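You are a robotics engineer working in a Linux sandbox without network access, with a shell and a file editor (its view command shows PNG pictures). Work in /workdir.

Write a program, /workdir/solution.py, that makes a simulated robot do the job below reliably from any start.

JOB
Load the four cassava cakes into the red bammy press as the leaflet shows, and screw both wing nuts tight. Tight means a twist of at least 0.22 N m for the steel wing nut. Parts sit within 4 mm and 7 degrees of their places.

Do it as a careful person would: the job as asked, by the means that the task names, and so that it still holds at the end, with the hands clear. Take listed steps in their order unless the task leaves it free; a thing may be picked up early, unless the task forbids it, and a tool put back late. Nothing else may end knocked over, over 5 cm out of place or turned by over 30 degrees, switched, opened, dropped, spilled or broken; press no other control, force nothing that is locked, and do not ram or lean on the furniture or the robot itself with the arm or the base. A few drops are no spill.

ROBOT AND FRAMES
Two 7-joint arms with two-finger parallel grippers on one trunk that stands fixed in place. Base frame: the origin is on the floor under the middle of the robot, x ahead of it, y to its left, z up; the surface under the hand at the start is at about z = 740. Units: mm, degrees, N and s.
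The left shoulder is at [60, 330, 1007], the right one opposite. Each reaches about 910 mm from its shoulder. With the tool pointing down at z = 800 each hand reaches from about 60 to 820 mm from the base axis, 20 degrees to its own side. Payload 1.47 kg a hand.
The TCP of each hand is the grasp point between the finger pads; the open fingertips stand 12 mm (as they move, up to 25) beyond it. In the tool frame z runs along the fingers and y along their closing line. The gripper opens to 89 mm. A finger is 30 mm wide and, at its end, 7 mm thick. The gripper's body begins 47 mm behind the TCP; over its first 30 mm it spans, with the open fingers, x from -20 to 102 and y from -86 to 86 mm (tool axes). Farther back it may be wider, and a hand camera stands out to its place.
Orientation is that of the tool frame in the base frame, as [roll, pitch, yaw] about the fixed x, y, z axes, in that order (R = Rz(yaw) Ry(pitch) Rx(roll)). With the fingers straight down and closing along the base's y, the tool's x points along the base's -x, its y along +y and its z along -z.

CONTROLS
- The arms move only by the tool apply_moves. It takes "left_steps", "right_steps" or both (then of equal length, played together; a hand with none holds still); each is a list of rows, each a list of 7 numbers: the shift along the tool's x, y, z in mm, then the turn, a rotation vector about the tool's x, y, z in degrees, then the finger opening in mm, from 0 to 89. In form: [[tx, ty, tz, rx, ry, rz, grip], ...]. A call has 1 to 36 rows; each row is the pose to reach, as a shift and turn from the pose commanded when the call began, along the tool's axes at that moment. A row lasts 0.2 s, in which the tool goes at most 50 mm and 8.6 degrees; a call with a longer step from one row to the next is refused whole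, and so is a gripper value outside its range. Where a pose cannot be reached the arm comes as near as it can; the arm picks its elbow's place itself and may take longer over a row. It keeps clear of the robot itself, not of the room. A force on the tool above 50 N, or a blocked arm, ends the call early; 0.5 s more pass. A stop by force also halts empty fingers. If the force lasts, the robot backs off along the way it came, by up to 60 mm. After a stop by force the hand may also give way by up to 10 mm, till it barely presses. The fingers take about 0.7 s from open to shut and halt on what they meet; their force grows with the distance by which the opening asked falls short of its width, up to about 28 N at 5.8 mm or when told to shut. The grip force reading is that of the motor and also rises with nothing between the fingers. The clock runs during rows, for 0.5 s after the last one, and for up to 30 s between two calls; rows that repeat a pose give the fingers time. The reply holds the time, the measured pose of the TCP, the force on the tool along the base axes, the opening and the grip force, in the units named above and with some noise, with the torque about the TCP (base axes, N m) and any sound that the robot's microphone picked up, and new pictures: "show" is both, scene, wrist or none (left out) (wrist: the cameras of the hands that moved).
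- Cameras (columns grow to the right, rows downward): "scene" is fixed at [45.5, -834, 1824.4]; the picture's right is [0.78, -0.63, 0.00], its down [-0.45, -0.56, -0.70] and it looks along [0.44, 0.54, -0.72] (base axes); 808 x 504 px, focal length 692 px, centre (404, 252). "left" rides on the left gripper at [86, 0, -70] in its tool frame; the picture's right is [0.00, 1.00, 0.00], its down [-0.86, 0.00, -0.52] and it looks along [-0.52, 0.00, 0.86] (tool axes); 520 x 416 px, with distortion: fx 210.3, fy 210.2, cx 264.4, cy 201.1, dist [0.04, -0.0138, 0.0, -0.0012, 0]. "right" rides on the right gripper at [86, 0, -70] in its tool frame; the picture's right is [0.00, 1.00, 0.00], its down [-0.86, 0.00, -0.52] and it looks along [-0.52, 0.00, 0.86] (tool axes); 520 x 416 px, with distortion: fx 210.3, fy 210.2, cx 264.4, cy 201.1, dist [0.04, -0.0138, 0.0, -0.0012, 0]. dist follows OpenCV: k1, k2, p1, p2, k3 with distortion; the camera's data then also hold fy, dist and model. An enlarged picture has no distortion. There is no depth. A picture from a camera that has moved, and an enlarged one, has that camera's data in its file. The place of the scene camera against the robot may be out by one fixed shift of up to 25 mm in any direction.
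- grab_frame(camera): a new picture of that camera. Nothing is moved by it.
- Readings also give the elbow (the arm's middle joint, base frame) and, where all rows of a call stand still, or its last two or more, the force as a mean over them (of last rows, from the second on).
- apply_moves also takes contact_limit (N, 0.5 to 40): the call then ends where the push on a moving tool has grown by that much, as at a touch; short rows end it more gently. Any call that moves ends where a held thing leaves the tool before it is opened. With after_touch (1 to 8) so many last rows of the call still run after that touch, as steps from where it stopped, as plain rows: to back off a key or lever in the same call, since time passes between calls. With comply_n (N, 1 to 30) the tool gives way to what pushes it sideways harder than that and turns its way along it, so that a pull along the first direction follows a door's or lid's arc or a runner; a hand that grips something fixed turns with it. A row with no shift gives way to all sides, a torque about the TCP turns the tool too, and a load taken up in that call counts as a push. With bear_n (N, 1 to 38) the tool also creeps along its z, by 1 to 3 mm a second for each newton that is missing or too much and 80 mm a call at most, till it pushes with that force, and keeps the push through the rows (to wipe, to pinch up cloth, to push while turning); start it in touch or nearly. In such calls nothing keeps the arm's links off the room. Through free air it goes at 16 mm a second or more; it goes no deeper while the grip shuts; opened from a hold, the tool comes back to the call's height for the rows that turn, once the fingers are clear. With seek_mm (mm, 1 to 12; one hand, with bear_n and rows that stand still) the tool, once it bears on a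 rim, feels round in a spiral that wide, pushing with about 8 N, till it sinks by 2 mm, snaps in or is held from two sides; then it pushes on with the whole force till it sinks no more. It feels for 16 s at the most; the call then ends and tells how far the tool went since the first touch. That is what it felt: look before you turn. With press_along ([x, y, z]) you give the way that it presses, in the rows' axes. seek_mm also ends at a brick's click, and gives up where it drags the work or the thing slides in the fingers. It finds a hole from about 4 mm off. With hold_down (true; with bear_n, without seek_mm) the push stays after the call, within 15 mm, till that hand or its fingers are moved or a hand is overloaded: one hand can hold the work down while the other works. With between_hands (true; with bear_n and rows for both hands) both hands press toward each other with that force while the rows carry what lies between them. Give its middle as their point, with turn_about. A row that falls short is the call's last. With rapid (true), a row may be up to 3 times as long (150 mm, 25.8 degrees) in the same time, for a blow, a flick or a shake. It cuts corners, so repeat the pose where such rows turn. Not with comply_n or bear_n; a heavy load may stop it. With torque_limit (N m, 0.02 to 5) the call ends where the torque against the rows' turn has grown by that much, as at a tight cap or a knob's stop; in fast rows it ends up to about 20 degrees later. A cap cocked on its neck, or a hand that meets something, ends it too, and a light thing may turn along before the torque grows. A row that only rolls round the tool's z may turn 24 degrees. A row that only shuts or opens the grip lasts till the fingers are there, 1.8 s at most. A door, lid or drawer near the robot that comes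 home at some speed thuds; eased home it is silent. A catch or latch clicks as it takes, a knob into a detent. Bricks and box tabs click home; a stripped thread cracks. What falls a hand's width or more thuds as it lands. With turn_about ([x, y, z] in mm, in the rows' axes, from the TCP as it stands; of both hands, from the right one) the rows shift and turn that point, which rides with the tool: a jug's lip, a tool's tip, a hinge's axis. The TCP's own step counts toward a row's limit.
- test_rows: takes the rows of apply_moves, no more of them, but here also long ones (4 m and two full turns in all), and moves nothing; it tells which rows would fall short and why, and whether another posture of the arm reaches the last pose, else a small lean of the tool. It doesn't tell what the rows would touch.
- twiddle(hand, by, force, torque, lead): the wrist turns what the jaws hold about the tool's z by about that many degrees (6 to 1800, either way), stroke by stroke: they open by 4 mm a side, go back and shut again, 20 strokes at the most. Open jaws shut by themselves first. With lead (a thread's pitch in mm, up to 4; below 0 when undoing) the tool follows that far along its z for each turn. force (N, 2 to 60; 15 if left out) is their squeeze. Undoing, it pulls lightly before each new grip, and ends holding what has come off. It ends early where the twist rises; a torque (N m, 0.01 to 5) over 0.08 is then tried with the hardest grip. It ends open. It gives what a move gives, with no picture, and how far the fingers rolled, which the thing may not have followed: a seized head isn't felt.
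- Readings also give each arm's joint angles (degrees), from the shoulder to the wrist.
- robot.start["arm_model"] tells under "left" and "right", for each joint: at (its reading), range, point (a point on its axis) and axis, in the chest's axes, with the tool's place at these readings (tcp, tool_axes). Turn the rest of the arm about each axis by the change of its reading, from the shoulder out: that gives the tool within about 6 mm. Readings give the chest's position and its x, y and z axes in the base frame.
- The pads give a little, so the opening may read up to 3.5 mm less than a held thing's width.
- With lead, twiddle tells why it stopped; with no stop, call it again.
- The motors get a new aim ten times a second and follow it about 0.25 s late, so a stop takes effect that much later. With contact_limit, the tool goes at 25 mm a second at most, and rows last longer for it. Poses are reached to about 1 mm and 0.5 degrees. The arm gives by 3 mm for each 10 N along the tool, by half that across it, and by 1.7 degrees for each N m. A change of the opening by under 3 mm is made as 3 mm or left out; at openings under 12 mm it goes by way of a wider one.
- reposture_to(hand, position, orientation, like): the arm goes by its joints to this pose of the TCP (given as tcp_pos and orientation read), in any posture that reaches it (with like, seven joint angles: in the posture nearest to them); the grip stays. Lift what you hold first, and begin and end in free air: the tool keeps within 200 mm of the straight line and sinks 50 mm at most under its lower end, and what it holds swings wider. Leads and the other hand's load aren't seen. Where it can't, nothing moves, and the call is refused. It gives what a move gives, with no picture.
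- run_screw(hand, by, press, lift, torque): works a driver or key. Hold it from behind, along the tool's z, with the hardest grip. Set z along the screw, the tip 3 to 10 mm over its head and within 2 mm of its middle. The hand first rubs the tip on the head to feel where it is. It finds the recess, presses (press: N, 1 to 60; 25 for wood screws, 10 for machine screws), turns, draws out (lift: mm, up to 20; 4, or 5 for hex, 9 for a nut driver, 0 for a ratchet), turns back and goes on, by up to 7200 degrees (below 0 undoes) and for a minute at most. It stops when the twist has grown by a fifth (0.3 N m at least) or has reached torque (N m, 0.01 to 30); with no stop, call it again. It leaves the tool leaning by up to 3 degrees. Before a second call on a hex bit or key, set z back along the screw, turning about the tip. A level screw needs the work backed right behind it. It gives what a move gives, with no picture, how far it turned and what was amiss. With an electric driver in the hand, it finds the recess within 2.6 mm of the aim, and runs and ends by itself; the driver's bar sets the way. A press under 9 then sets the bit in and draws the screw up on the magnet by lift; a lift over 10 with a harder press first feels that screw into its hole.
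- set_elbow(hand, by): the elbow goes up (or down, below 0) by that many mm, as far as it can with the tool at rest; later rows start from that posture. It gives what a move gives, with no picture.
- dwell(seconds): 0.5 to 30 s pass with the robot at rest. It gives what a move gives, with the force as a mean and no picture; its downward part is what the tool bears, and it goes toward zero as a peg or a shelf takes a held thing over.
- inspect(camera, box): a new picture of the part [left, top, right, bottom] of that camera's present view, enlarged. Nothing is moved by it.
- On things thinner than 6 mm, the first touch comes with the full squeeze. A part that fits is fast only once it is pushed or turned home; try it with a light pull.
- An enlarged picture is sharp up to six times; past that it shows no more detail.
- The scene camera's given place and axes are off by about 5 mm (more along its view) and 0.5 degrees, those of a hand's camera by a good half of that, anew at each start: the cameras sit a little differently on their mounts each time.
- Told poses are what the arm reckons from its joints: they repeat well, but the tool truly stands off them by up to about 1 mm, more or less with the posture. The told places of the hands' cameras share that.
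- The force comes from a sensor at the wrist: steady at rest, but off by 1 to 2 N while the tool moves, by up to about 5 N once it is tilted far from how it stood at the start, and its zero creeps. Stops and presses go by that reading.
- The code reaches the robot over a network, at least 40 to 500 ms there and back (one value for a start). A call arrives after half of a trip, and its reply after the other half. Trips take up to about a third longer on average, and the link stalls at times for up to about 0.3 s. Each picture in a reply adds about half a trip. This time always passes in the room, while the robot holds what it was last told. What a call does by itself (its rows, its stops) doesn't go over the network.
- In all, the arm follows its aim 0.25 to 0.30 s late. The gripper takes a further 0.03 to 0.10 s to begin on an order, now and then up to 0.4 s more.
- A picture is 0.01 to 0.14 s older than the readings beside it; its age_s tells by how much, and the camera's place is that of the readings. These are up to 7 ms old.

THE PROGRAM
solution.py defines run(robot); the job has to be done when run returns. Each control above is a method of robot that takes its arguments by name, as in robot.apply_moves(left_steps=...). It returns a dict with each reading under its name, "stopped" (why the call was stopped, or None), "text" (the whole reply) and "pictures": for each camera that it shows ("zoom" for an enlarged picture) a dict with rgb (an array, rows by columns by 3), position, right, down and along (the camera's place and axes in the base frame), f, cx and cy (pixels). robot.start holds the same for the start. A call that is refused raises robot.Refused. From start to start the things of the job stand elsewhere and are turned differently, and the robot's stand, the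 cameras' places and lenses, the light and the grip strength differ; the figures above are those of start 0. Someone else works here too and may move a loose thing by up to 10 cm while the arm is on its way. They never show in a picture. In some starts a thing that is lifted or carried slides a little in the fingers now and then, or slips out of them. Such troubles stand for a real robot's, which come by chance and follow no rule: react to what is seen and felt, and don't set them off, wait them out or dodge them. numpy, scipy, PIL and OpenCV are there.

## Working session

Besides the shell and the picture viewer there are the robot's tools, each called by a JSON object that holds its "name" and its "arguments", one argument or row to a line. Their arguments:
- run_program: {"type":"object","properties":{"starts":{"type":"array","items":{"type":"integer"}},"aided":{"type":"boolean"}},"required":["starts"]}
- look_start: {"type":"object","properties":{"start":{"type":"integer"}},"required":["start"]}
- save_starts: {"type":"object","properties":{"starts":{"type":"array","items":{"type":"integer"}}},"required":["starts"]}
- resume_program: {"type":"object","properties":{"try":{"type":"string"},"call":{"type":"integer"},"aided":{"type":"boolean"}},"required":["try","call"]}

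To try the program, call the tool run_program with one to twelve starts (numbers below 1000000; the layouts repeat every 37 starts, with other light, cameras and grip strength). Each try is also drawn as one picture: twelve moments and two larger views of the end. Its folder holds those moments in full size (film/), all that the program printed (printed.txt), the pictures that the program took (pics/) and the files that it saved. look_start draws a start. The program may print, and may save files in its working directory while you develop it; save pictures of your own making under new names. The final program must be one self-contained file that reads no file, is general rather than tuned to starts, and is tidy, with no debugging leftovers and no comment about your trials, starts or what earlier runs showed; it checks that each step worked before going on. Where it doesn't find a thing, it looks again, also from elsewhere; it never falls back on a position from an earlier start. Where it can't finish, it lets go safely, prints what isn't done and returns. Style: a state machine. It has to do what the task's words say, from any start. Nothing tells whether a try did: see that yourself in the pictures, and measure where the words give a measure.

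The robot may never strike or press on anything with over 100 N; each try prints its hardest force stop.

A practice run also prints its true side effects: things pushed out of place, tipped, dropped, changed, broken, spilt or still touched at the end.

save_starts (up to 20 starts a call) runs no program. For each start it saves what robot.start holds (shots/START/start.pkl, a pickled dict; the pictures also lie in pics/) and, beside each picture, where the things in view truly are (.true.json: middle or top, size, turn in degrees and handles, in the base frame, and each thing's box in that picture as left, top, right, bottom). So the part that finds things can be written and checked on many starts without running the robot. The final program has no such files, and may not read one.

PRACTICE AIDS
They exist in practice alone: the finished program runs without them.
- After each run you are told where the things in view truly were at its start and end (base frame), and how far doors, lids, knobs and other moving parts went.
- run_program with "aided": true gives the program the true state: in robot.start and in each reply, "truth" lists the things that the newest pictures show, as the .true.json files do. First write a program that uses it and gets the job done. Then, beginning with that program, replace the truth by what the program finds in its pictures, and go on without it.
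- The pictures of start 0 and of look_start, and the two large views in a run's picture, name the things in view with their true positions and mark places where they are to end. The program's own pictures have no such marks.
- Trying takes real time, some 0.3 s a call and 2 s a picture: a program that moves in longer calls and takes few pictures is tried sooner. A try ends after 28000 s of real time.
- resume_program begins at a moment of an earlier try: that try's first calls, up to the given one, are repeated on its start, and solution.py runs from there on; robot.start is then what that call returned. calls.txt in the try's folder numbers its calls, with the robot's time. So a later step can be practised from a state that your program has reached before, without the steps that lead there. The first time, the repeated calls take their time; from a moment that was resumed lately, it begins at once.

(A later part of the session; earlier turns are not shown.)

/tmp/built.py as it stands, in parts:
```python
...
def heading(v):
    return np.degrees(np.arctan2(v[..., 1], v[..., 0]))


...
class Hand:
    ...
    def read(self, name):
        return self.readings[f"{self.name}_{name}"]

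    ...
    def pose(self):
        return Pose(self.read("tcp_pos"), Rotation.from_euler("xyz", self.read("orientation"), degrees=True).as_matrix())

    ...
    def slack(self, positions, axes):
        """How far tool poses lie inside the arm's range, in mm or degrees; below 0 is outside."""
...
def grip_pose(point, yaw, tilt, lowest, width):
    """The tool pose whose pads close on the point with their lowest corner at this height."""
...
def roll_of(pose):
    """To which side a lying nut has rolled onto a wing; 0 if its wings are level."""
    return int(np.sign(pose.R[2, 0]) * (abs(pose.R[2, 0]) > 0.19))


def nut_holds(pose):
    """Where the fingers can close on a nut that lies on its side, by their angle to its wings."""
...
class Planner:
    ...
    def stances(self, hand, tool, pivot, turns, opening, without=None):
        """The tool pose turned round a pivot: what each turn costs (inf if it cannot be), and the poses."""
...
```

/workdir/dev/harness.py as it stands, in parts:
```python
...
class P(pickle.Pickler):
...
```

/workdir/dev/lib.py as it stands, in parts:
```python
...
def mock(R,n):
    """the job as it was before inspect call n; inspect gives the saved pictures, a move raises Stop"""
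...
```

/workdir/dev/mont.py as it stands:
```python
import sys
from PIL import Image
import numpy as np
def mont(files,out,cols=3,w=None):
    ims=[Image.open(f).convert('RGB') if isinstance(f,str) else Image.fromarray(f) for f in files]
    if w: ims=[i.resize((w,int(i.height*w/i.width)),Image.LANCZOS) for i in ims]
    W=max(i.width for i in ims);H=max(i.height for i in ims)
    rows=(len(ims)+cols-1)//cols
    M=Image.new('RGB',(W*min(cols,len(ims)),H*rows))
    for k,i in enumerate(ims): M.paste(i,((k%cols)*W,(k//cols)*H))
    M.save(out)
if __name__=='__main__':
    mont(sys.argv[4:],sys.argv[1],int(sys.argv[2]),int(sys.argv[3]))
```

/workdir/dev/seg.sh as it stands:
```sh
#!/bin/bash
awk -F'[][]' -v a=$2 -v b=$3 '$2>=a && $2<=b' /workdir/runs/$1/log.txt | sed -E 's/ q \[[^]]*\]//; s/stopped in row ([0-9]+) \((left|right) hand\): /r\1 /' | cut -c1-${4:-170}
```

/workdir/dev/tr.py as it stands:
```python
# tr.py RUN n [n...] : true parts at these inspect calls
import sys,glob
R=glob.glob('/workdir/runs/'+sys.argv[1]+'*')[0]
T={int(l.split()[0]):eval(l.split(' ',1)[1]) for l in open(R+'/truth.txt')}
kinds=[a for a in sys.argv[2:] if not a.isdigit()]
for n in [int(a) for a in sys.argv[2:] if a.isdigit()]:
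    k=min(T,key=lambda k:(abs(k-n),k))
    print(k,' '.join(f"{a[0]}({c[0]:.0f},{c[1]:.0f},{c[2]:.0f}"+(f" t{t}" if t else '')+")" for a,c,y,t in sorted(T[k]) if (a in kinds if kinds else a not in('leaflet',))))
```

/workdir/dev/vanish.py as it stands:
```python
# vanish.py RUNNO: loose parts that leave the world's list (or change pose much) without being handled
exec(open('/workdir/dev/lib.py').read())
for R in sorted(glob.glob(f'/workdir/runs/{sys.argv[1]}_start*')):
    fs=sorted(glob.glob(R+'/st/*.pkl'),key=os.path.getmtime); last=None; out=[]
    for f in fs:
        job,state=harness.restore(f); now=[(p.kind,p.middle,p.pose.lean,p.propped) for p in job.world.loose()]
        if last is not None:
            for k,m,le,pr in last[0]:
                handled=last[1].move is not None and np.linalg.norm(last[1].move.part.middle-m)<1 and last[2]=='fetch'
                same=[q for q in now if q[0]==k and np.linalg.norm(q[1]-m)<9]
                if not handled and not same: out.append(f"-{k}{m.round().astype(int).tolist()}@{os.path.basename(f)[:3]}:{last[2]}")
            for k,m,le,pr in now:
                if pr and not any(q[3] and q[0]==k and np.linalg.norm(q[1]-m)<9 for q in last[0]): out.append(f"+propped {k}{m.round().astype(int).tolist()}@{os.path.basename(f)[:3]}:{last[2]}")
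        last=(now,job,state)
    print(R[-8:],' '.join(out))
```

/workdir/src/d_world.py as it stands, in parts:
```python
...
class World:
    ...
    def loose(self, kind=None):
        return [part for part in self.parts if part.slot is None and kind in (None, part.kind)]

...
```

```bash
cd /workdir && dev/seg.sh 037_start297 268 445 220 | head -150; python dev/tr.py 037_start297 289 295 299 304 314 323 332 343 354 365 399 nut
```

```text
[268] r apply 5  t541 [663.4, -70.9, 880.1] [179.7, 0.1, 90.1] F [0.1, 0.0, -1.4] op 25.0 34.1 23.0 
[269] r apply 22 {'contact_limit': 4} t546 [664.2, -71.7, 848.5] [179.2, 0.5, 90.0] F [-0.1, 0.1, 2.4] op 25.0 34.1 22.6 
[269] # lowered: off [ 0.6  -0.68 -0.71] lift 0.0
[270] r apply 13  t550 [663.7, -72.1, 846.8] [179.3, 0.0, 89.5] F [-0.3, 0.3, 1.6] op 25.0 34.1 23.0 
[271] r apply 1 {'contact_limit': 4} t550 [663.8, -71.3, 847.0] [178.9, 0.0, 90.0] F [-0.5, -0.9, 1.0] op 25.0 34.1 22.9 
[271] # wiggled: off [ 0.2  -0.28 -2.21]
[271] == release real 536
[272] r apply 1  t551 [663.5, -71.1, 845.8] [178.9, 0.0, 89.9] F [0.0, 0.0, 0.0] op 42.0 41.5 0.1 
[273] r apply 9  t554 [663.7, -70.0, 906.6] [178.9, 0.0, 89.9] F [-0.3, -0.2, -0.1] op 42.0 41.5 0.0 
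[273] == check real 540
[274] r inspect [0, 0, 520, 416]
[274] # in slot bar 0 0.82 188 [ 0.93  0.77 -1.91] lean 0.6
[274] == choose real 540
[274] # move nut right 0 30 [ 724.99 -347.47  751.4 ] 0 tilt 0 0
[274] == fetch real 541
[275] r apply 20  t559 [733.5, -347.4, 838.8] [179.8, 0.3, 4.1] F [0.3, 0.1, 0.0] op 53.5 53.6 0.1 
[276] r inspect [126, 95, 396, 311]
[276] # pick shift [ 0.19 -0.34  0.  ] [0. 0. 1.] gap 4.1
[277] r apply 3  t561 [732.6, -347.6, 809.4] [179.8, 0.2, 4.7] F [0.3, 0.0, -0.2] op 53.5 53.6 0.0 
[278] r apply 11 {'contact_limit': 6} t564 [734.0, -346.8, 768.7] [-179.7, -0.1, 4.6] F [0.1, 0.0, 0.2] op 53.5 53.6 0.1 
[279] r apply 3  t565 [733.9, -346.8, 768.5] [-179.7, -0.1, 4.6] F [0.1, 0.1, 0.1] op 30.5 39.7 22.6 
[279] == carry real 549
[280] r apply 11  t568 [669.6, -292.6, 903.9] [179.9, -0.3, 9.7] F [0.2, 0.4, -0.4] op 30.5 39.7 22.9 
[280] == set_in real 552
[281] r inspect [152, 161, 372, 337]
[281] # held 0.89 131 [-0.44 -0.88  0.99] lean 0.5
[281] # target 0.84 38 [ 1.48 -0.26 -0.05]
[282] r apply 5  t570 [673.2, -293.4, 882.0] [-179.7, -0.5, 9.8] F [-0.1, -0.1, -0.3] op 30.5 39.7 23.0 
[283] r apply 2  t571 [673.2, -293.4, 882.3] [-179.8, -1.0, 9.8] F [-0.2, 0.2, -0.3] op 30.5 39.7 22.8 
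[284] r apply 2  t572 [672.0, -293.4, 882.2] [-179.8, -1.0, 9.8] F [-0.1, 0.2, -0.3] op 30.5 39.7 23.1 
[285] r apply 2  t573 [673.1, -293.7, 881.9] [179.9, -0.3, 9.2] F [-0.1, 0.0, 0.0] op 30.5 39.7 22.8 
[286] r apply 12 {'contact_limit': 4} t576 [672.5, -293.8, 875.7] [-179.8, -0.9, 9.8] F [-1.8, 0.1, 3.3] op 30.5 39.7 22.9 
[286] # lowered: off [-0.32 -0.21 -0.43] lift 0.0
[286] == release real 561
[287] r apply 1  t577 [672.6, -293.6, 873.5] [-179.8, -0.9, 9.8] F [0.1, -0.2, 0.3] op 69.5 69.8 0.1 
[288] r apply 9  t580 [672.9, -293.5, 933.6] [-179.8, -0.9, 9.8] F [0.1, -0.1, -0.1] op 69.5 69.8 0.1 
[288] == check real 563
[289] r inspect [186, 154, 336, 274]
[289] # in slot nut 0 0.91 136 [ 0.86 -0.44 -0.89] lean 0.8
[289] == choose real 564
[289] # move nut left None 221 [748.85  65.78 749.06] 90 tilt 30 50
[289] == fetch real 566
[290] r apply 13  t585 [560.3, -581.0, 1057.5] [-180.0, -0.1, 63.2] F [0.1, 0.1, 0.1] op 69.5 69.8 0.1 
[291] l apply 22  t591 [747.7, 62.9, 841.7] [179.9, -29.9, -64.1] F [-0.2, 0.2, -1.1] op 44.3 44.3 0.0 
[292] l inspect [129, 140, 389, 348]
[292] # pick shift [ 0.32 -0.11  0.  ] [-2. -2.  1.] gap 3.8
[293] l apply 3  t593 [749.1, 63.2, 813.0] [179.9, -29.9, -63.6] F [0.0, 0.4, -0.9] op 44.3 44.3 0.0 
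[294] l apply 11 {'contact_limit': 6} t595 [749.3, 62.9, 771.1] [-179.6, -30.2, -63.8] F [0.3, 0.1, -0.3] op 44.3 44.3 0.0 
[295] l apply 3  t597 [748.9, 62.8, 770.7] [-179.6, -30.1, -63.8] F [0.2, 0.1, -0.4] op 21.3 21.7 0.1 
[295] # TROUBLE the fingers missed the nut
[295] == recover real 577
[296] l apply 1  t598 [748.9, 62.8, 770.7] [-179.6, -30.1, -63.8] F [0.2, 0.2, -0.5] op 33.7 33.5 0.1 
[297] l apply 8  t600 [749.1, 63.2, 841.0] [-179.6, -30.1, -63.8] F [0.3, 0.4, -0.5] op 33.7 33.5 0.2 
[297] == search real 580
[298] l apply 7  t603 [724.2, 87.3, 891.5] [179.6, -10.1, -40.8] F [0.1, 0.2, -0.3] op 89.0 88.7 0.0 
[299] l inspect [116, 46, 406, 278]
[299] # in slot nut 1 0.42 36 [ 1.93 -3.01 -0.09] lean 1.2
[299] # missing []
[299] == choose real 582
[299] # move nut left None 396 [748.66  61.42 749.07] 90 tilt 10 10
[299] == fetch real 585
[300] l apply 8  t608 [751.3, 58.0, 836.4] [180.0, -9.8, -6.0] F [0.0, -0.3, -0.1] op 50.9 50.8 0.1 
[301] l inspect [123, 106, 393, 322]
[301] # pick shift [ 0.11 -0.34  0.  ] [ 3.  1. -1.] gap 5.8
[302] l apply 3  t610 [751.0, 58.3, 809.9] [179.9, -10.3, -6.5] F [0.2, 0.2, 0.0] op 50.9 50.8 0.0 
[303] l apply 11 {'contact_limit': 6} t612 [751.9, 58.4, 766.8] [-179.5, -9.8, -6.6] F [0.3, -0.1, 0.1] op 50.9 50.8 0.0 
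[304] l apply 3  t614 [753.0, 58.2, 770.5] [-179.7, -10.1, -6.6] F [-0.3, 0.2, 3.5] op 27.9 28.5 1.0 
[304] # TROUBLE the fingers missed the nut
[304] == recover real 593
[305] l apply 1  t615 [751.8, 58.0, 767.5] [-179.7, -10.1, -6.6] F [0.1, -0.1, -0.1] op 40.5 40.0 0.2 
[306] l apply 8  t617 [751.7, 58.4, 837.5] [-179.7, -10.1, -6.5] F [0.3, 0.1, -0.1] op 40.5 40.0 0.1 
[306] == search real 595
[307] l apply 5  t619 [716.3, 62.1, 892.5] [179.7, -10.0, -1.3] F [0.3, 0.1, -0.1] op 89.0 88.7 0.1 
[308] l inspect [116, 46, 406, 278]
[308] # in slot nut 1 0.0 0 [0. 0. 0.] lean 0.0
[308] # missing []
[308] == choose real 598
[308] # move nut left None 407 [752.92  60.31 749.02] 88 tilt 10 10
[308] == fetch real 600
[309] l apply 24  t628 [699.1, 77.0, 847.7] [179.5, 5.8, -147.4] F [0.2, 0.0, -0.1] op 50.9 50.8 0.1 
[310] l apply 7  t631 [750.4, 57.6, 836.7] [-179.8, 10.0, 175.2] F [0.0, -0.2, 0.1] op 50.9 50.8 0.1 
[311] l inspect [121, 65, 411, 297]
[311] # pick shift [-0.64  0.22  0.  ] [ 4. -1. -1.] gap 5.3
[312] l apply 3  t632 [749.4, 58.0, 807.9] [179.7, 10.2, 173.9] F [0.1, 0.0, 0.1] op 50.9 50.8 0.1 
[313] l apply 11 {'contact_limit': 6} t635 [750.2, 57.2, 767.2] [-179.8, 10.1, 174.0] F [-0.3, 0.0, 0.2] op 50.9 50.8 0.1 
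[314] l apply 3  t636 [750.7, 57.6, 769.4] [-179.7, 10.3, 174.1] F [0.2, 0.3, 3.1] op 27.9 27.9 0.4 
[314] # TROUBLE the fingers missed the nut
[314] == recover real 611
[315] l apply 1  t638 [750.2, 57.8, 767.3] [-179.7, 9.8, 174.0] F [0.1, 0.0, -0.1] op 39.9 40.0 0.1 
[316] l apply 8  t640 [749.3, 57.2, 836.8] [-179.7, 9.8, 174.0] F [0.0, 0.2, -0.1] op 39.9 40.0 0.1 
[316] == search real 613
[317] l apply 25  t646 [729.0, 81.9, 892.2] [-179.9, -10.0, -41.4] F [0.2, 0.3, 0.0] op 89.0 88.7 0.2 
[318] l inspect [118, 47, 408, 279]
[318] # in slot nut 1 0.45 38 [-4.96 -1.82 -0.03] lean 1.1
[318] # missing []
[318] == choose real 619
[318] # move nut left None 447 [756.08  57.26 749.03] 91 tilt 10 10
[318] == fetch real 622
[319] l apply 8  t652 [752.9, 55.0, 837.0] [-180.0, -9.9, -6.8] F [0.0, 0.1, -0.1] op 50.9 50.8 0.0 
[320] l inspect [124, 99, 394, 315]
[320] # pick shift [-0.06 -0.49  0.  ] [ 4.  2. -0.] gap 4.2
[321] l apply 3  t654 [753.7, 54.8, 808.7] [180.0, -10.2, -6.9] F [0.3, -0.1, -0.6] op 50.9 50.8 0.0 
[322] l apply 11 {'contact_limit': 6} t657 [753.4, 54.2, 766.9] [180.0, -10.2, -6.9] F [0.2, 0.1, 0.1] op 50.9 50.8 0.0 
[323] l apply 3  t658 [753.6, 54.0, 769.6] [179.9, -10.3, -6.9] F [-1.3, 0.5, 3.4] op 27.9 27.9 0.1 
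[323] # TROUBLE the fingers missed the nut
[323] == recover real 631
[324] l apply 1  t659 [753.6, 53.8, 767.2] [179.9, -9.8, -6.9] F [-0.1, 0.2, 0.2] op 39.9 40.0 0.0 
[325] l apply 8  t662 [752.8, 54.1, 837.5] [179.9, -9.8, -6.9] F [-0.3, 0.2, -0.2] op 39.9 40.0 0.0 
[325] == search real 633
[326] l apply 4  t664 [724.3, 57.4, 891.5] [-179.8, -10.3, -1.4] F [0.0, -0.2, 0.1] op 89.0 88.3 0.0 
[327] l inspect [117, 48, 407, 280]
[327] # in slot nut 1 0.0 0 [0. 0. 0.] lean 0.0
[327] # missing []
[327] == choose real 635
[327] # move nut left None 505 [760.16  52.53 749.07] 90 tilt 20 20
[327] == fetch real 638
[328] l apply 28  t674 [764.0, 47.6, 838.8] [-179.9, 19.9, 137.1] F [0.4, 0.0, -0.5] op 44.3 44.3 0.1 
[329] l inspect [104, 27, 424, 283]
[329] # pick shift [-0.01  0.34  0.  ] [ 4.  1. -1.] gap 3.3
[330] l apply 3  t676 [764.1, 46.9, 811.1] [-179.9, 19.9, 135.8] F [0.1, 0.0, -0.5] op 44.3 44.3 0.0 
[331] l apply 11 {'contact_limit': 6} t679 [764.4, 46.8, 769.5] [-179.9, 19.9, 135.8] F [0.0, -0.1, -0.4] op 44.3 44.3 0.1 
[332] l apply 3  t681 [764.3, 46.7, 769.8] [179.9, 20.4, 135.7] F [-0.2, -0.4, 0.4] op 21.3 21.7 0.2 
[332] # TROUBLE the fingers missed the nut
[332] == recover real 650
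[333] l apply 1  t682 [764.1, 47.2, 769.1] [179.9, 20.4, 135.7] F [-0.1, 0.1, -0.2] op 33.7 33.5 0.0 
[334] l apply 8  t684 [764.3, 46.7, 839.5] [179.8, 20.3, 135.6] F [0.0, 0.0, -0.5] op 33.7 33.5 0.0 
[334] == search real 652
[335] l apply 4  t686 [764.7, 47.3, 875.5] [179.8, 20.3, 135.7] F [0.2, 0.3, -0.3] op 33.7 33.5 0.1 
[336] l apply 24  t691 [674.6, 83.9, 882.6] [179.9, -7.3, -9.4] F [0.1, 0.0, -0.2] op 89.0 88.7 0.0 
[337] l apply 5  t693 [729.5, 64.6, 891.8] [-179.8, -9.9, -21.5] F [0.3, -0.1, 0.3] op 89.0 88.7 0.2 
[338] l inspect [117, 46, 407, 278]
[338] # in slot nut 1 0.0 0 [0. 0. 0.] lean 0.0
[338] # missing []
[338] == choose real 660
[338] # move nut left None 548 [759.4   49.88 749.01] 89 tilt 20 20
[338] == fetch real 663
[339] l apply 10  t700 [757.7, 52.0, 839.6] [-179.6, -20.4, -71.6] F [-0.1, 0.3, -0.7] op 44.3 44.3 0.2 
[340] l inspect [132, 120, 392, 328]
[340] # pick shift [0.09 0.27 0.  ] [ -5. -10.  -2.] gap 4.2
[341] l apply 3  t702 [757.2, 51.6, 810.7] [179.8, -20.0, -73.3] F [-0.4, 0.0, -0.1] op 44.3 44.3 0.1 
[342] l apply 11 {'contact_limit': 6} t704 [757.9, 52.3, 769.7] [179.7, -20.0, -73.8] F [0.0, -0.3, -0.1] op 44.3 44.3 0.1 
[343] l apply 3  t706 [757.8, 51.8, 769.1] [179.7, -20.0, -73.8] F [-0.2, 0.2, -0.4] op 21.3 21.1 0.1 
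[343] # TROUBLE the fingers missed the nut
[343] == recover real 673
[344] l apply 1  t707 [757.8, 51.8, 769.1] [179.7, -20.0, -73.8] F [-0.2, 0.3, -0.4] op 33.3 33.2 0.1 
[345] l apply 8  t710 [757.4, 51.8, 838.8] [179.7, -19.9, -73.8] F [-0.6, 0.2, -1.3] op 33.3 33.2 0.0 
[345] == search real 676
[346] l apply 11  t713 [729.0, 61.7, 891.8] [-179.6, -9.9, -21.7] F [0.0, -0.2, 0.1] op 89.0 88.7 0.0 
[347] l inspect [118, 46, 408, 278]
[347] # in slot nut 1 0.0 0 [0. 0. 0.] lean 0.0
289 n(664,-294,858) n(750,64,749 t90)
292 n(664,-294,858) n(750,64,749 t90)
299 n(664,-294,858) n(750,59,748 t90)
301 n(664,-294,858) n(750,59,748 t90)
311 n(664,-294,858) n(754,58,748 t90)
320 n(664,-294,858) n(757,55,748 t90)
329 n(664,-294,858) n(761,51,748 t90)
340 n(664,-294,858) n(760,48,748 t90)
350 n(664,-294,858) n(757,48,748 t90)
362 n(664,-294,858) n(756,39,748 t90)
395 n(664,-294,858) n(753,40,748 t90)
```

```bash
cd /workdir && ls runs/037_start297/dbg | tr '\n' ' '; echo; cat dev/lib.py; grep -n "FALLEN" -A8 src/b_shapes.py | head -60; grep -n "nut" runs/037_start297/truth.txt | tail -3 | cut -c1-1500
```

```text
039.jpg 045.jpg 053.jpg 056.jpg 061.jpg 069.jpg 073.jpg 081.jpg 083.jpg 091.jpg 093.jpg 098.jpg 104.jpg 106.jpg 111.jpg 119.jpg 122.jpg 129.jpg 137.jpg 140.jpg 147.jpg 154.jpg 161.jpg 168.jpg 177.jpg 186.jpg 193.jpg 199.jpg 201.jpg 206.jpg 211.jpg 213.jpg 220.jpg 228.jpg 230.jpg 235.jpg 243.jpg 246.jpg 251.jpg 256.jpg 259.jpg 260.jpg 262.jpg 267.jpg 274.jpg 276.jpg 281.jpg 289.jpg 292.jpg 299.jpg 301.jpg 308.jpg 311.jpg 318.jpg 320.jpg 327.jpg 329.jpg 338.jpg 340.jpg 347.jpg 350.jpg 360.jpg 362.jpg 370.jpg 395.jpg 404.jpg 
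import glob,json,pickle,sys,time
import numpy as np
from PIL import Image
np.set_printoptions(precision=2,suppress=True,linewidth=200)
for _f in sorted(glob.glob('/workdir/src/*.py')): exec(compile(open(_f).read(),_f,'exec'))
sys.path.insert(0,'/workdir/dev')
from mont import mont
def load(path):
    path=path[:-4] if path.endswith('.png') else path
    d=json.load(open(path+'.json')); d['rgb']=np.array(Image.open(path+'.png').convert('RGB')); return d
def overlay(v,shape,pose,im=None,col=(0,255,0),k=1,screens=()):
    im=cv2.resize(v.rgb,None,fx=k,fy=k,interpolation=cv2.INTER_CUBIC) if im is None else im
    P,_=v.visible(shape,pose,screens)
    for u in (v.project(pose(P))+.5)*k-.5: cv2.circle(im,(int(u[0]*16),int(u[1]*16)),14,col,-1,cv2.LINE_AA,4)
    return im
import harness; harness.NS=globals()
def zooms(R):
    ns=[int(l[1:l.index(']')]) for l in open(R+'/log.txt') if ' inspect ' in l]
    return dict(zip(ns[::-1],sorted(glob.glob(R+'/pics/*_zoom.png'),key=lambda f:int(os.path.basename(f).split('_')[0]))[::-1]))
def state_before(R,n):
    fs=[f for f in sorted(glob.glob(R+'/st/*.pkl'),key=os.path.getmtime) if int(os.path.basename(f).split('_')[0])<n]
    return harness.restore(fs[-1])[0]
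def viewof(R,n,job=None):
    job=job or state_before(R,n); pic=load(zooms(R)[n]); pose=None
    import re
    name=None
    for l in open(R+'/log.txt'):
        k=int(l[1:l.index(']')])
        if k==n and ' inspect ' in l: name=l.split()[1]
    for l in open(R+'/log.txt'):
        k=int(l[1:l.index(']')])
        m=re.match(r'\[\d+\] '+name+r' .* t\d+ (\[.*?\]) (\[.*?\]) F .* op \S* (\S+) ',l)
        if m and k<n: pose=Pose(eval(m[1]),Rotation.from_euler('xyz',eval(m[2]),degrees=True).as_matrix()); op=float(m[3])
    h=[h for h in job.hands if h.name[0]==name][0]
    v=View(pic,h.correction,[(Shape(finger_solids(op)+PALM),pose)]); v.tool=pose; v.opening=op
    return v
import os
class Stop(Exception): pass
IMS=[]
def note(*a): print('   ',*a)
def draw(v,shape,pose,screens=(),again=False):
    im=overlay(v,shape,pose,IMS.pop() if again and IMS else None,(0,255,255) if again else (0,255,0),1,screens); IMS.append(im)
def readings_at(R,n):
    import re
    out={}
    for l in open(R+'/log.txt'):
        m=re.match(r'\[(\d+)\] ([lr]) .* t\d+ (\[.*?\]) (\[.*?\]) F .* op \S* (\S+) (\S+) q (\[.*?\])',l)
        if m and int(m[1])<n:
            h='left' if m[2]=='l' else 'right'
            out.update({h+'_tcp_pos':eval(m[3]),h+'_orientation':eval(m[4]),h+'_opening':float(m[5]),h+'_gripper_force':float(m[6]),h+'_joint angles':eval(m[7])})
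    return out
def mock(R,n):
    """the job as it was before inspect call n; inspect gives the saved pictures, a move raises Stop"""
    job=state_before(R,n); Z=zooms(R); k=[n]
    class Rb:
        Refused=KeyError
        def inspect(s,**kw):
            if k[0] not in Z: raise Stop()
            k[0]+=1; return {'pictures':{'zoom':load(Z[k[0]-1])}}
        def apply_moves(s,**kw): raise Stop()
    job.robot=Rb()
    for h in job.hands: h.robot=job.robot
    job.hands[0].readings.update(readings_at(R,n))
    return job
def calls(R,pat):
    import re
    return [int(l[1:l.index(']')]) for l in open(R+'/log.txt') if re.search(pat,l)]
def sheet(name,cols=4,w=400):
    ims=[cv2.resize(i,(w,w*4//5),interpolation=cv2.INTER_AREA) for i in IMS]
    while len(ims)%cols: ims.append(ims[0]*0)
    Image.fromarray(np.vstack([np.hstack(ims[i:i+cols]) for i in range(0,len(ims),cols)])).save('/workdir/view/'+name+'.png')
def job_from_log(R,n):
    """a stand-in job (no st/ files): corrections and press from the log, parts from truth.txt"""
    import re,types
    w=World(); hands=[]
    for l in open(R+'/log.txt'):
        m=re.match(r'\[\d+\] # calibrated (\w+) \w+ \[(.*?)\] \[(.*?)\]',l)
        if m: hands.append(types.SimpleNamespace(name=m[1],correction=np.array(m[2].split(),float))); p=np.array(m[3].split(),float)
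    w.fixtures['press']=Pose(p,about_z(90.)); w.fixtures['leaflet']=Pose(p+(203,0,0),about_z(-90.))
    T={int(l.split()[0]):eval(l.split(' ',1)[1]) for l in open(R+'/truth.txt')}
    for k in sorted(T):
        if k>n: break
        for a,c,y,t in T[k]:
            if a=='tray': w.fixtures['tray']=Pose([c[0],c[1],740],about_z(y))
            elif a in COUNT and a!='nut' and all(flat_distance(q.middle,c)>5 for q in w.parts): w.parts.append(Part(a,SHAPES[a].resting(about_z(y if a=='bar' else 0.),c,744 if a=='cake' else 740),9))
    return types.SimpleNamespace(world=w,hands=hands)
118:440 [('ring', [664.0, -240.0, 778.0], 125.0, 0), ('cake', [663.0, -240.0, 771.0], -95.0, 0), ('plunger', [666.0, -42.0, 802.0], 123.0, 0), ('ring', [665.0, -42.0, 778.0], -105.0, 0), ('cake', [666.0, -109.0, 771.0], -69.0, 0), ('plunger', [665.0, -240.0, 802.0], -137.0, 0), ('ring', [665.0, -108.0, 778.0], 172.0, 0), ('cake', [666.0, -43.0, 771.0], -81.0, 0), ('plunger', [664.0, -175.0, 802.0], -75.0, 0), ('ring', [664.0, -175.0, 778.0], 105.0, 0), ('cake', [666.0, -175.0, 771.0], -80.0, 0), ('plunger', [666.0, -108.0, 802.0], -99.0, 0), ('bar', [664.0, -141.0, 831.0], 90.0, 0), ('nut', [750.0, 38.0, 748.0], -88.0, 90), ('nut', [664.0, -294.0, 858.0], -80.0, 0), ('tray', [620.0, -489.0, 746.0], -111.0, 0)]
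119:442 [('ring', [664.0, -240.0, 778.0], 125.0, 0), ('cake', [663.0, -240.0, 771.0], -95.0, 0), ('plunger', [666.0, -42.0, 802.0], 123.0, 0), ('ring', [665.0, -42.0, 778.0], -105.0, 0), ('cake', [666.0, -109.0, 771.0], -69.0, 0), ('plunger', [665.0, -240.0, 802.0], -137.0, 0), ('ring', [665.0, -108.0, 778.0], 172.0, 0), ('cake', [666.0, -43.0, 771.0], -81.0, 0), ('plunger', [664.0, -175.0, 802.0], -75.0, 0), ('ring', [664.0, -175.0, 778.0], 105.0, 0), ('cake', [666.0, -175.0, 771.0], -80.0, 0), ('plunger', [666.0, -108.0, 802.0], -99.0, 0), ('bar', [664.0, -141.0, 831.0], 90.0, 0), ('nut', [750.0, 38.0, 748.0], -88.0, 90), ('nut', [664.0, -294.0, 858.0], -80.0, 0), ('tray', [620.0, -489.0, 746.0], -111.0, 0)]
120:443 [('ring', [664.0, -240.0, 778.0], 125.0, 0), ('cake', [663.0, -240.0, 771.0], -95.0, 0), ('plunger', [666.0, -42.0, 802.0], 123.0, 0), ('ring', [665.0, -42.0, 778.0], -105.0, 0), ('cake', [666.0, -109.0, 771.0], -69.0, 0), ('plunger', [665.0, -240.0, 802.0], -137.0, 0), ('ring', [665.0, -108.0, 778.0], 172.0, 0), ('cake', [666.0, -43.0, 771.0], -81.0, 0), ('plunger', [664.0, -175.0, 802.0], -75.0, 0), ('ring', [664.0, -175.0, 778.0], 105.0, 0), ('cake', [666.0, -175.0, 771.0], -80.0, 0), ('plunger', [666.0, -108.0, 802.0], -99.0, 0), ('bar', [664.0, -141.0, 831.0], 90.0, 0), ('nut', [750.0, 38.0, 748.0], -88.0, 90), ('nut', [664.0, -294.0, 858.0], -80.0, 0), ('tray', [620.0, -489.0, 746.0], -111.0, 0)]
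```

```bash
cd /workdir && python - <<'E'
from PIL import Image
import numpy as np
ns=[292,299,301,311,320,329,340,350,362,395,404]
ims=[np.array(Image.open(f'runs/037_start297/dbg/{n}.jpg').convert('RGB')) for n in ns]
print([i.shape for i in ims])
out=[]
for i in ims:
    h,w=i.shape[:2]
    out.append(np.array(Image.fromarray(i[h//2-h//6:h//2+h//6,w//2-w//6:w//2+w//6]).resize((400,320),Image.BICUBIC)))
out.append(out[0]*0)
Image.fromarray(np.vstack([np.hstack(out[i:i+4]) for i in range(0,12,4)])).save('view/n297.png')
E
grep -n "FALLEN" -B1 -A6 src/d_world.py src/b_shapes.py src/a_head.py | head -80; python dev/vanish.py 037; dev/sm.sh 037 | tail -30 | cut -c1-250
```

```text
[(417, 520, 3), (417, 520, 3), (417, 520, 3), (417, 520, 3), (417, 520, 3), (417, 520, 3), (417, 520, 3), (417, 520, 3), (417, 520, 3), (417, 520, 3), (417, 520, 3)]
src/d_world.py-7-# How a part can lie when it has fallen over: the lean of its axis, and its roll about that axis.
src/d_world.py:8:FALLEN = {"ring": ((90, 0),), "cake": ((90, 0),), "plunger": ((90, 0), (111, 0)),
src/d_world.py-9-          "nut": ((90, 0), (90, 19), (90, -19), (122, 0))}
src/d_world.py-10-GOOD_FIT, FAIR_FIT = 0.55, 0.48
src/d_world.py-11-# A part counts as being in its slot only if so many points of its outline are in view.
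src/d_world.py-12-LEAST_OUTLINE = {"ring": 100, "cake": 25, "plunger": 60, "bar": 100, "nut": 70}
src/d_world.py-13-
src/d_world.py-14-Patch = namedtuple("Patch", "at size area pixels")
--
src/d_world.py-273-            return [shape.resting(about_z(a) @ turn([lean, 0, 0]) @ about_z(roll), at, floor)
src/d_world.py:274:                    for lean, roll in FALLEN[kind] for a in turns]
src/d_world.py-275-        return [shape.resting(about_z(a), at, floor) for a in (range(0, 180, 6) if kind == "nut" else [0])]
src/d_world.py-276-
src/d_world.py-277-    def recognise(self, view, kind, poses, radius, freedom=None, without=None):
src/d_world.py-278-        """The best fit of a loose part near these poses; its quality is 0 if the colour is wrong."""
src/d_world.py-279-        shape = SHAPES[kind]
src/d_world.py-280-        if freedom is None and poses[0].lean > 25:
start297 
start299 -nut[627, 223, 751]@290:check
start300 
start301 
start302 -nut[419, -115, 751]@268:check
start304 -nut[476, 43, 751]@274:check
start306 -nut[613, 150, 751]@276:check
start308 
start309 -nut[606, 150, 751]@289:check
start311 
start313 
start315 -nut[631, 190, 751]@266:check
144 cake r2 c17 [458 -442 755 ] 0 t0 0 
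163 plunger r3 c20 [666 -201 760 ] 0 t10 10 pick@165:[-4, -2, 0] 
175 plunger r0 c20 [570 92 760 ] 0 t10 10 
188 plunger r1 c19 [701 -261 760 ] 0 t5 5 
200 plunger l2 c19 [645 66 760 ] 0 t10 10 
216 bar r0 c20 [412 -184 749 ] 0 t0 0 @220 stud 1.0 20 [-1.08 -0.44  0.  ]; @221 stud 0.96 53 [-0.74 -0.71 -0.  ]; @233 wiggled: off [-0.01 -0.81 -2.09]; 
236 nut lN c39 [507 262 748] 90 t5 58 held@244:0.88,[-1, -1, 0],25.2 @246 set down: left 1.2; 
249 nut l1 c0 [540 159 751 ] 0 t0 0 
261 nut rN c45 [685 -329 748] 90 t5 58 held@271:0.89,[0, -1, 0],26.1 @273 set down: left 0.2; 
276 nut r0 c4 [416 -113 751 ] 0 t0 0 turn@319:819/815F turn@355:1279/1285F turn@385:983/978F turn@414:1083/1158T turn@427:89/1019T turn@438:67/905T turn@448:124/1123T turn@457:24/924T REVIEW@459
== /workdir/runs/037_start315
untangle untangle 
35 missing [] 
35 ring l2 c15 [599 119 758 ] 0 t5 5 
51 ring l3 c13 [660 229 758 ] 0 t0 0 pick@53:[3, 4, 0] 
64 ring r1 c13 [467 86 758 ] 0 t0 0 
81 ring r0 c13 [430 168 758 ] 0 t0 0 
96 cake r3 c17 [669 -357 755 ] 0 t0 0 
114 cake r2 c16 [603 -401 755 ] 0 t0 0 slot@133:cake2,0.83 
133 cake r0 c16 [714 -424 755 ] 0 t0 0 
152 cake r1 c16 [647 -468 755 ] 0 t0 0 
170 plunger r2 c20 [725 -47 760 ] 0 t10 10 
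185 plunger r1 c19 [756 -126 760 ] 0 t10 10 
200 plunger r0 c20 [434 -327 760 ] 0 t5 5 
215 plunger l3 c19 [725 68 760 ] 0 t10 10 
232 bar r0 c20 [527 -107 749 ] 0 t0 0 @235 stud 1.0 20 [ 1.04 -1.3   0.  ]; @236 stud 1.0 42 [ 0.7  -3.72  0.  ]; @250 wiggled: off [-0.07 -0.35 -2.03]; 
253 nut lN c45 [760 174 749] 91 t10 58 held@261:0.88,[-2, 1, 0],20.8 @263 set down: left 0.4; 
266 nut l1 c4 [637 198 751 ] 0 t0 0 sought:@277[-0.2, -0.3, -1.3] 
280 nut rN c48 [723 -251 748] 90 t5 58 held@289:0.92,[-1, 1, 1],26.3 @291 set down: left 0.4; 
294 nut r0 c4 [455 -165 751 ] 0 t0 0 turn@334:753/748F turn@371:1067/1062F turn@401:882/877F turn@440:1233/1321T turn@462:590/1032T turn@472:24/1022T REVIEW@474
```

View /workdir/view/n297.png

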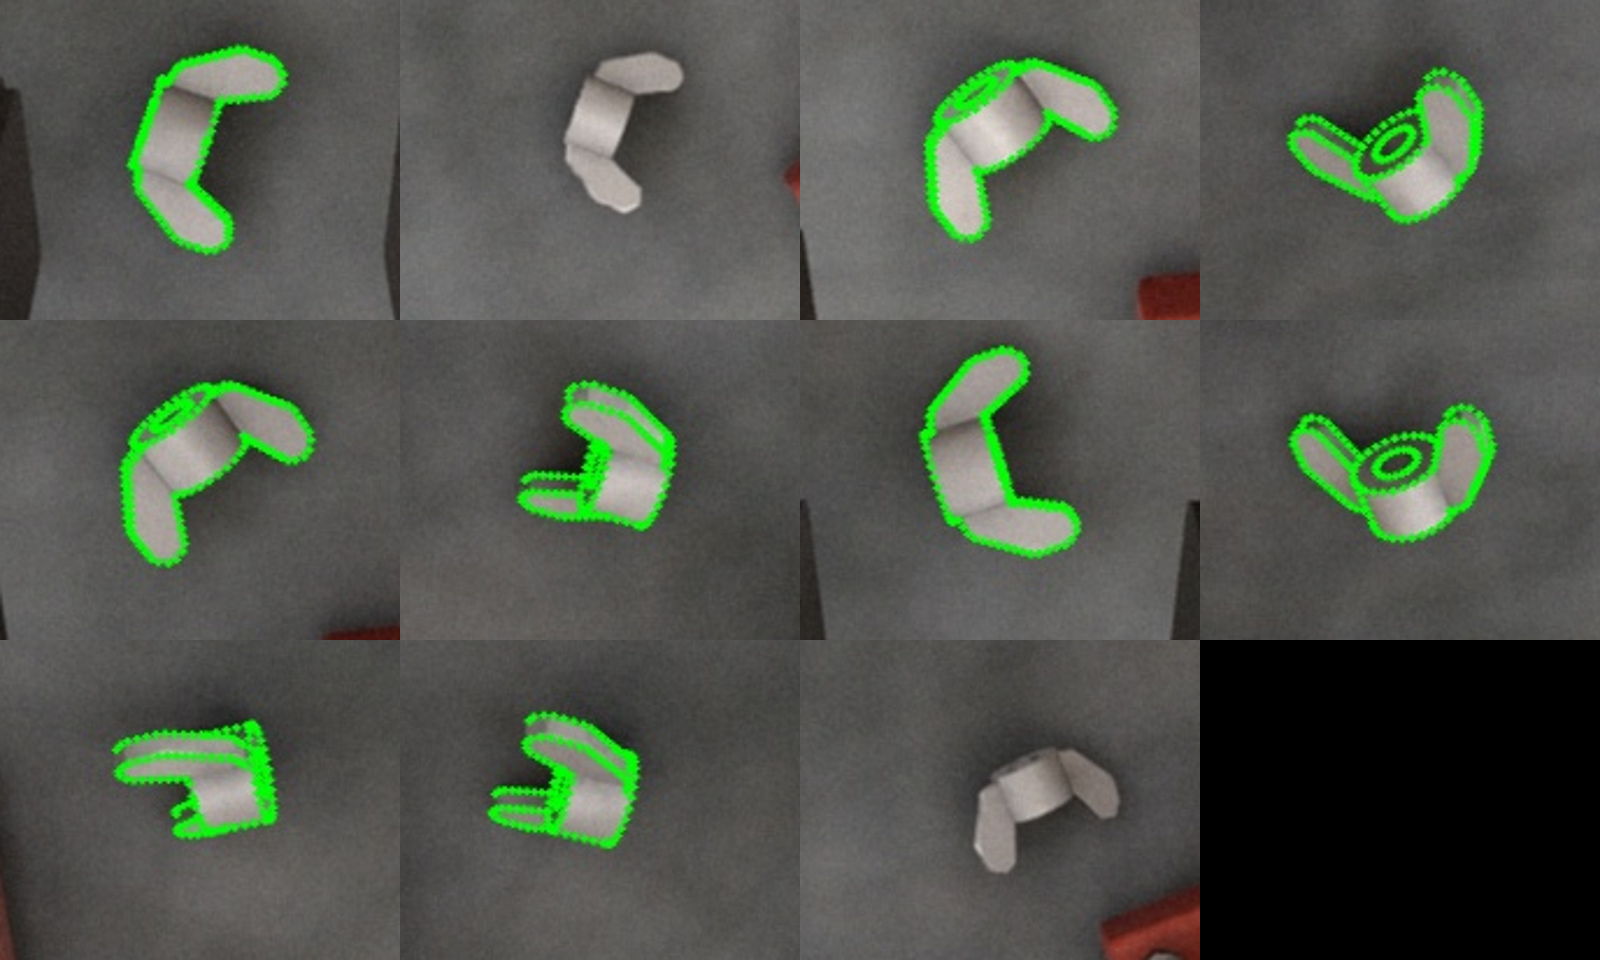

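```bash
cd /workdir && ls runs/037_start297/st | tail -50 | tr '\n' ' '; cat > /tmp/t1.py <<'E'
import sys; sys.path.insert(0,'/workdir/dev')
exec(open('/workdir/dev/lib.py').read())
R='/workdir/runs/037_start297'
for n in (290,300,309,361):
    job=mock(R,n); P=job.planner; P.spoilt=[]; P.known={}
    part=job.world.loose('nut')[0]
    print(n,part.middle,part.pose.R.round(2).tolist(),'roll',roll_of(part.pose),'lean',part.pose.lean)
    for hold,spec in zip(nut_holds(part.pose),NUT_HOLDS):
        for way in (-90,90):
            row=[]
            for tilt in TILTS:
                if abs(tilt)>45: continue
                yaw=heading(part.pose.R@hold.across)+way
                foot=part.pose(SHAPES['nut'].corners)[:,2].min()
                tool=grip_pose(part.pose(hold.point),yaw,tilt,foot+hold.lowest,hold.width)
                for hand in job.hands:
                    c=P.stances(hand,tool,part.pose.p,np.zeros(1),hold.width+8,part)[0][0]
                    sl=hand.slack(tool.p[None],tool.R[None])[0]
                    if np.isfinite(c): row.append(f'{hand.name[0]}{tilt}:{c:.0f}')
                    elif sl>0 and hand.name=='left': row.append(f'({tilt})')
            print('  ',spec,hold.cost,way,round(yaw),' '.join(row))
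E
python /tmp/t1.py
```

```text
273_check.pkl 274_choose.pkl 274_fetch.pkl 279_carry.pkl 280_set_in.pkl 286_release.pkl 288_check.pkl 289_choose.pkl 289_fetch.pkl 295_recover.pkl 297_search.pkl 299_choose.pkl 299_fetch.pkl 304_recover.pkl 306_search.pkl 308_choose.pkl 308_fetch.pkl 314_recover.pkl 316_search.pkl 318_choose.pkl 318_fetch.pkl 323_recover.pkl 325_search.pkl 327_choose.pkl 327_fetch.pkl 332_recover.pkl 334_search.pkl 338_choose.pkl 338_fetch.pkl 343_recover.pkl 345_search.pkl 347_choose.pkl 347_fetch.pkl 354_recover.pkl 356_search.pkl 360_choose.pkl 360_fetch.pkl 365_recover.pkl 367_search.pkl 370_choose.pkl 370_survey.pkl 390_choose.pkl 390_fetch.pkl 399_recover.pkl 401_search.pkl 404_choose.pkl 404_survey.pkl 423_choose.pkl 423_survey.pkl 443_choose.pkl 290 [748.85  65.78 749.06] [[0.1, 0.01, -0.99], [-0.99, -0.07, -0.1], [-0.07, 1.0, 0.01]] roll 0 lean 89.59700773299005
   (0, 0, 45) 0 -90 -174 (-5) (-10) (-20) (-30) (-38) (-45)
   (0, 0, 45) 0 90 6 (5) (10) (20) (30) (38) (45)
   (90, 60, 10) 60 -90 -84 l20:9 l30:3 l38:0 (45)
   (90, 60, 10) 60 90 96 l-20:9 l-30:3 l-38:0 l-45:0
   (17, 30, 45) 30 -90 -157 (-10) (-20) (-30) (-38) (-45)
   (17, 30, 45) 30 90 23 (10) (20) (30) (38) (45)
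   (33, 25, 45) 25 -90 -141 (-20) (-30) (-38) (-45)
   (33, 25, 45) 25 90 39 (20) (30) (38) (45)
   (50, 90, 45) 90 -90 -124 
   (50, 90, 45) 90 90 56 
   (70, 110, 30) 110 -90 -104 
   (70, 110, 30) 110 90 76 
   (-17, 30, 45) 30 -90 -191 (-5) (-10) (-20)
   (-17, 30, 45) 30 90 -11 (5) (10) (20)
   (-33, 25, 45) 25 -90 -207 (-5) (-10) (-20)
   (-33, 25, 45) 25 90 -27 
   (-50, 90, 45) 90 -90 -224 (-10) (-20) (-30)
   (-50, 90, 45) 90 90 -44 (10) (20) (30)
   (-70, 110, 30) 110 -90 -244 (-10) (-20) l-30:4 l-38:0 l-45:0
   (-70, 110, 30) 110 90 -64 (10) (20) l30:4 l38:0 (45)
300 [748.66  61.42 749.07] [[0.45, 0.14, -0.88], [-0.84, -0.26, -0.47], [-0.29, 0.96, -0.0]] roll -1 lean 90.05802927368994
   (0, 0, 45) 300 -90 -152 (-10) (-20) (-30) (-38) (-45)
   (0, 0, 45) 300 90 28 (10) (20) (30) (38) (45)
   (90, 60, 10) 60 -90 -62 (10) (20) l30:5 l38:0 (45)
   (90, 60, 10) 60 90 118 (-10) (-20) l-30:5 l-38:0 l-45:0
   (17, 30, 45) 330 -90 -134 (-20) (-30) (-38) (-45)
   (17, 30, 45) 330 90 46 (20) (30) (38) (45)
   (33, 25, 45) 25 -90 -117 
   (33, 25, 45) 25 90 63 
   (50, 90, 45) 390 -90 -100 
   (50, 90, 45) 390 90 80 
   (70, 110, 30) 410 -90 -81 l20:7 l30:0 l38:0 (45)
   (70, 110, 30) 410 90 99 l-20:7 l-30:0 l-38:0 l-45:0
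   (-17, 30, 45) 330 -90 -169 (-10) (-20) (-30) (-38) (-45)
   (-17, 30, 45) 330 90 11 (10) (20) (30) (38) (45)
   (-33, 25, 45) 325 -90 -186 l-10:11 (-20)
   (-33, 25, 45) 325 90 -6 l10:11 (20)
   (-50, 90, 45) 390 -90 -203 (-10) (-20)
   (-50, 90, 45) 390 90 -23 
   (-70, 110, 30) 410 -90 -222 (-10) (-20) (-30)
   (-70, 110, 30) 410 90 -42 (10) (20) (30)
309 [752.92  60.31 749.02] [[0.46, 0.18, -0.87], [-0.83, -0.25, -0.5], [-0.3, 0.95, 0.04]] roll -1 lean 87.92840517031765
   (0, 0, 45) 300 -90 -151 (-20) (-30) (-38) (-45)
   (0, 0, 45) 300 90 29 (20) (30) (38) (45)
   (90, 60, 10) 60 -90 -60 (10) l20:8 l30:6 l38:2 (45)
   (90, 60, 10) 60 90 120 (-10) l-20:8 l-30:6 l-38:2 l-45:0
   (17, 30, 45) 330 -90 -133 (-30) (-38) (-45)
   (17, 30, 45) 330 90 47 (30) (38) (45)
   (33, 25, 45) 25 -90 -116 
   (33, 25, 45) 25 90 64 
   (50, 90, 45) 390 -90 -99 
   (50, 90, 45) 390 90 81 
   (70, 110, 30) 410 -90 -79 (20) (30) (38) (45)
   (70, 110, 30) 410 90 101 (-20) (-30) (-38) (-45)
   (-17, 30, 45) 330 -90 -169 (-10) (-20) (-30) (-38) (-45)
   (-17, 30, 45) 330 90 11 (10) (20) (30) (38) (45)
   (-33, 25, 45) 325 -90 -185 (-10) (-20)
   (-33, 25, 45) 325 90 -5 (10) (20)
   (-50, 90, 45) 390 -90 -202 l-10:17 (-20)
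   (-50, 90, 45) 390 90 -22 
   (-70, 110, 30) 410 -90 -221 (-10) (-20) (-30)
   (-70, 110, 30) 410 90 -41 (10) (20) (30)
361 [755.19  40.71 748.98] [[0.41, 0.16, -0.9], [-0.87, -0.24, -0.44], [-0.28, 0.96, 0.04]] roll -1 lean 87.88914289980141
   (0, 0, 45) 300 -90 -155 (-20) (-30) (-38) (-45)
   (0, 0, 45) 300 90 25 (20) (30) (38) (45)
   (90, 60, 10) 60 -90 -64 (20) (30) (38) (45)
   (90, 60, 10) 60 90 116 (-20) (-30) (-38) l-45:2
   (17, 30, 45) 330 -90 -137 (-30) (-38) (-45)
   (17, 30, 45) 330 90 43 (30) (38) (45)
   (33, 25, 45) 25 -90 -120 
   (33, 25, 45) 25 90 60 
   (50, 90, 45) 390 -90 -103 
   (50, 90, 45) 390 90 77 
   (70, 110, 30) 410 -90 -83 (30) (38) (45)
   (70, 110, 30) 410 90 97 (-30) (-38) (-45)
   (-17, 30, 45) 330 -90 -172 (-20) (-30) (-38) (-45)
   (-17, 30, 45) 330 90 8 (20) (30) (38) (45)
   (-33, 25, 45) 325 -90 -189 (-20) (-30)
   (-33, 25, 45) 325 90 -9 (20) (30)
   (-50, 90, 45) 390 -90 -206 (-20)
   (-50, 90, 45) 390 90 -26 
   (-70, 110, 30) 410 -90 -225 (-20) (-30)
   (-70, 110, 30) 410 90 -45 (20) (30)
```

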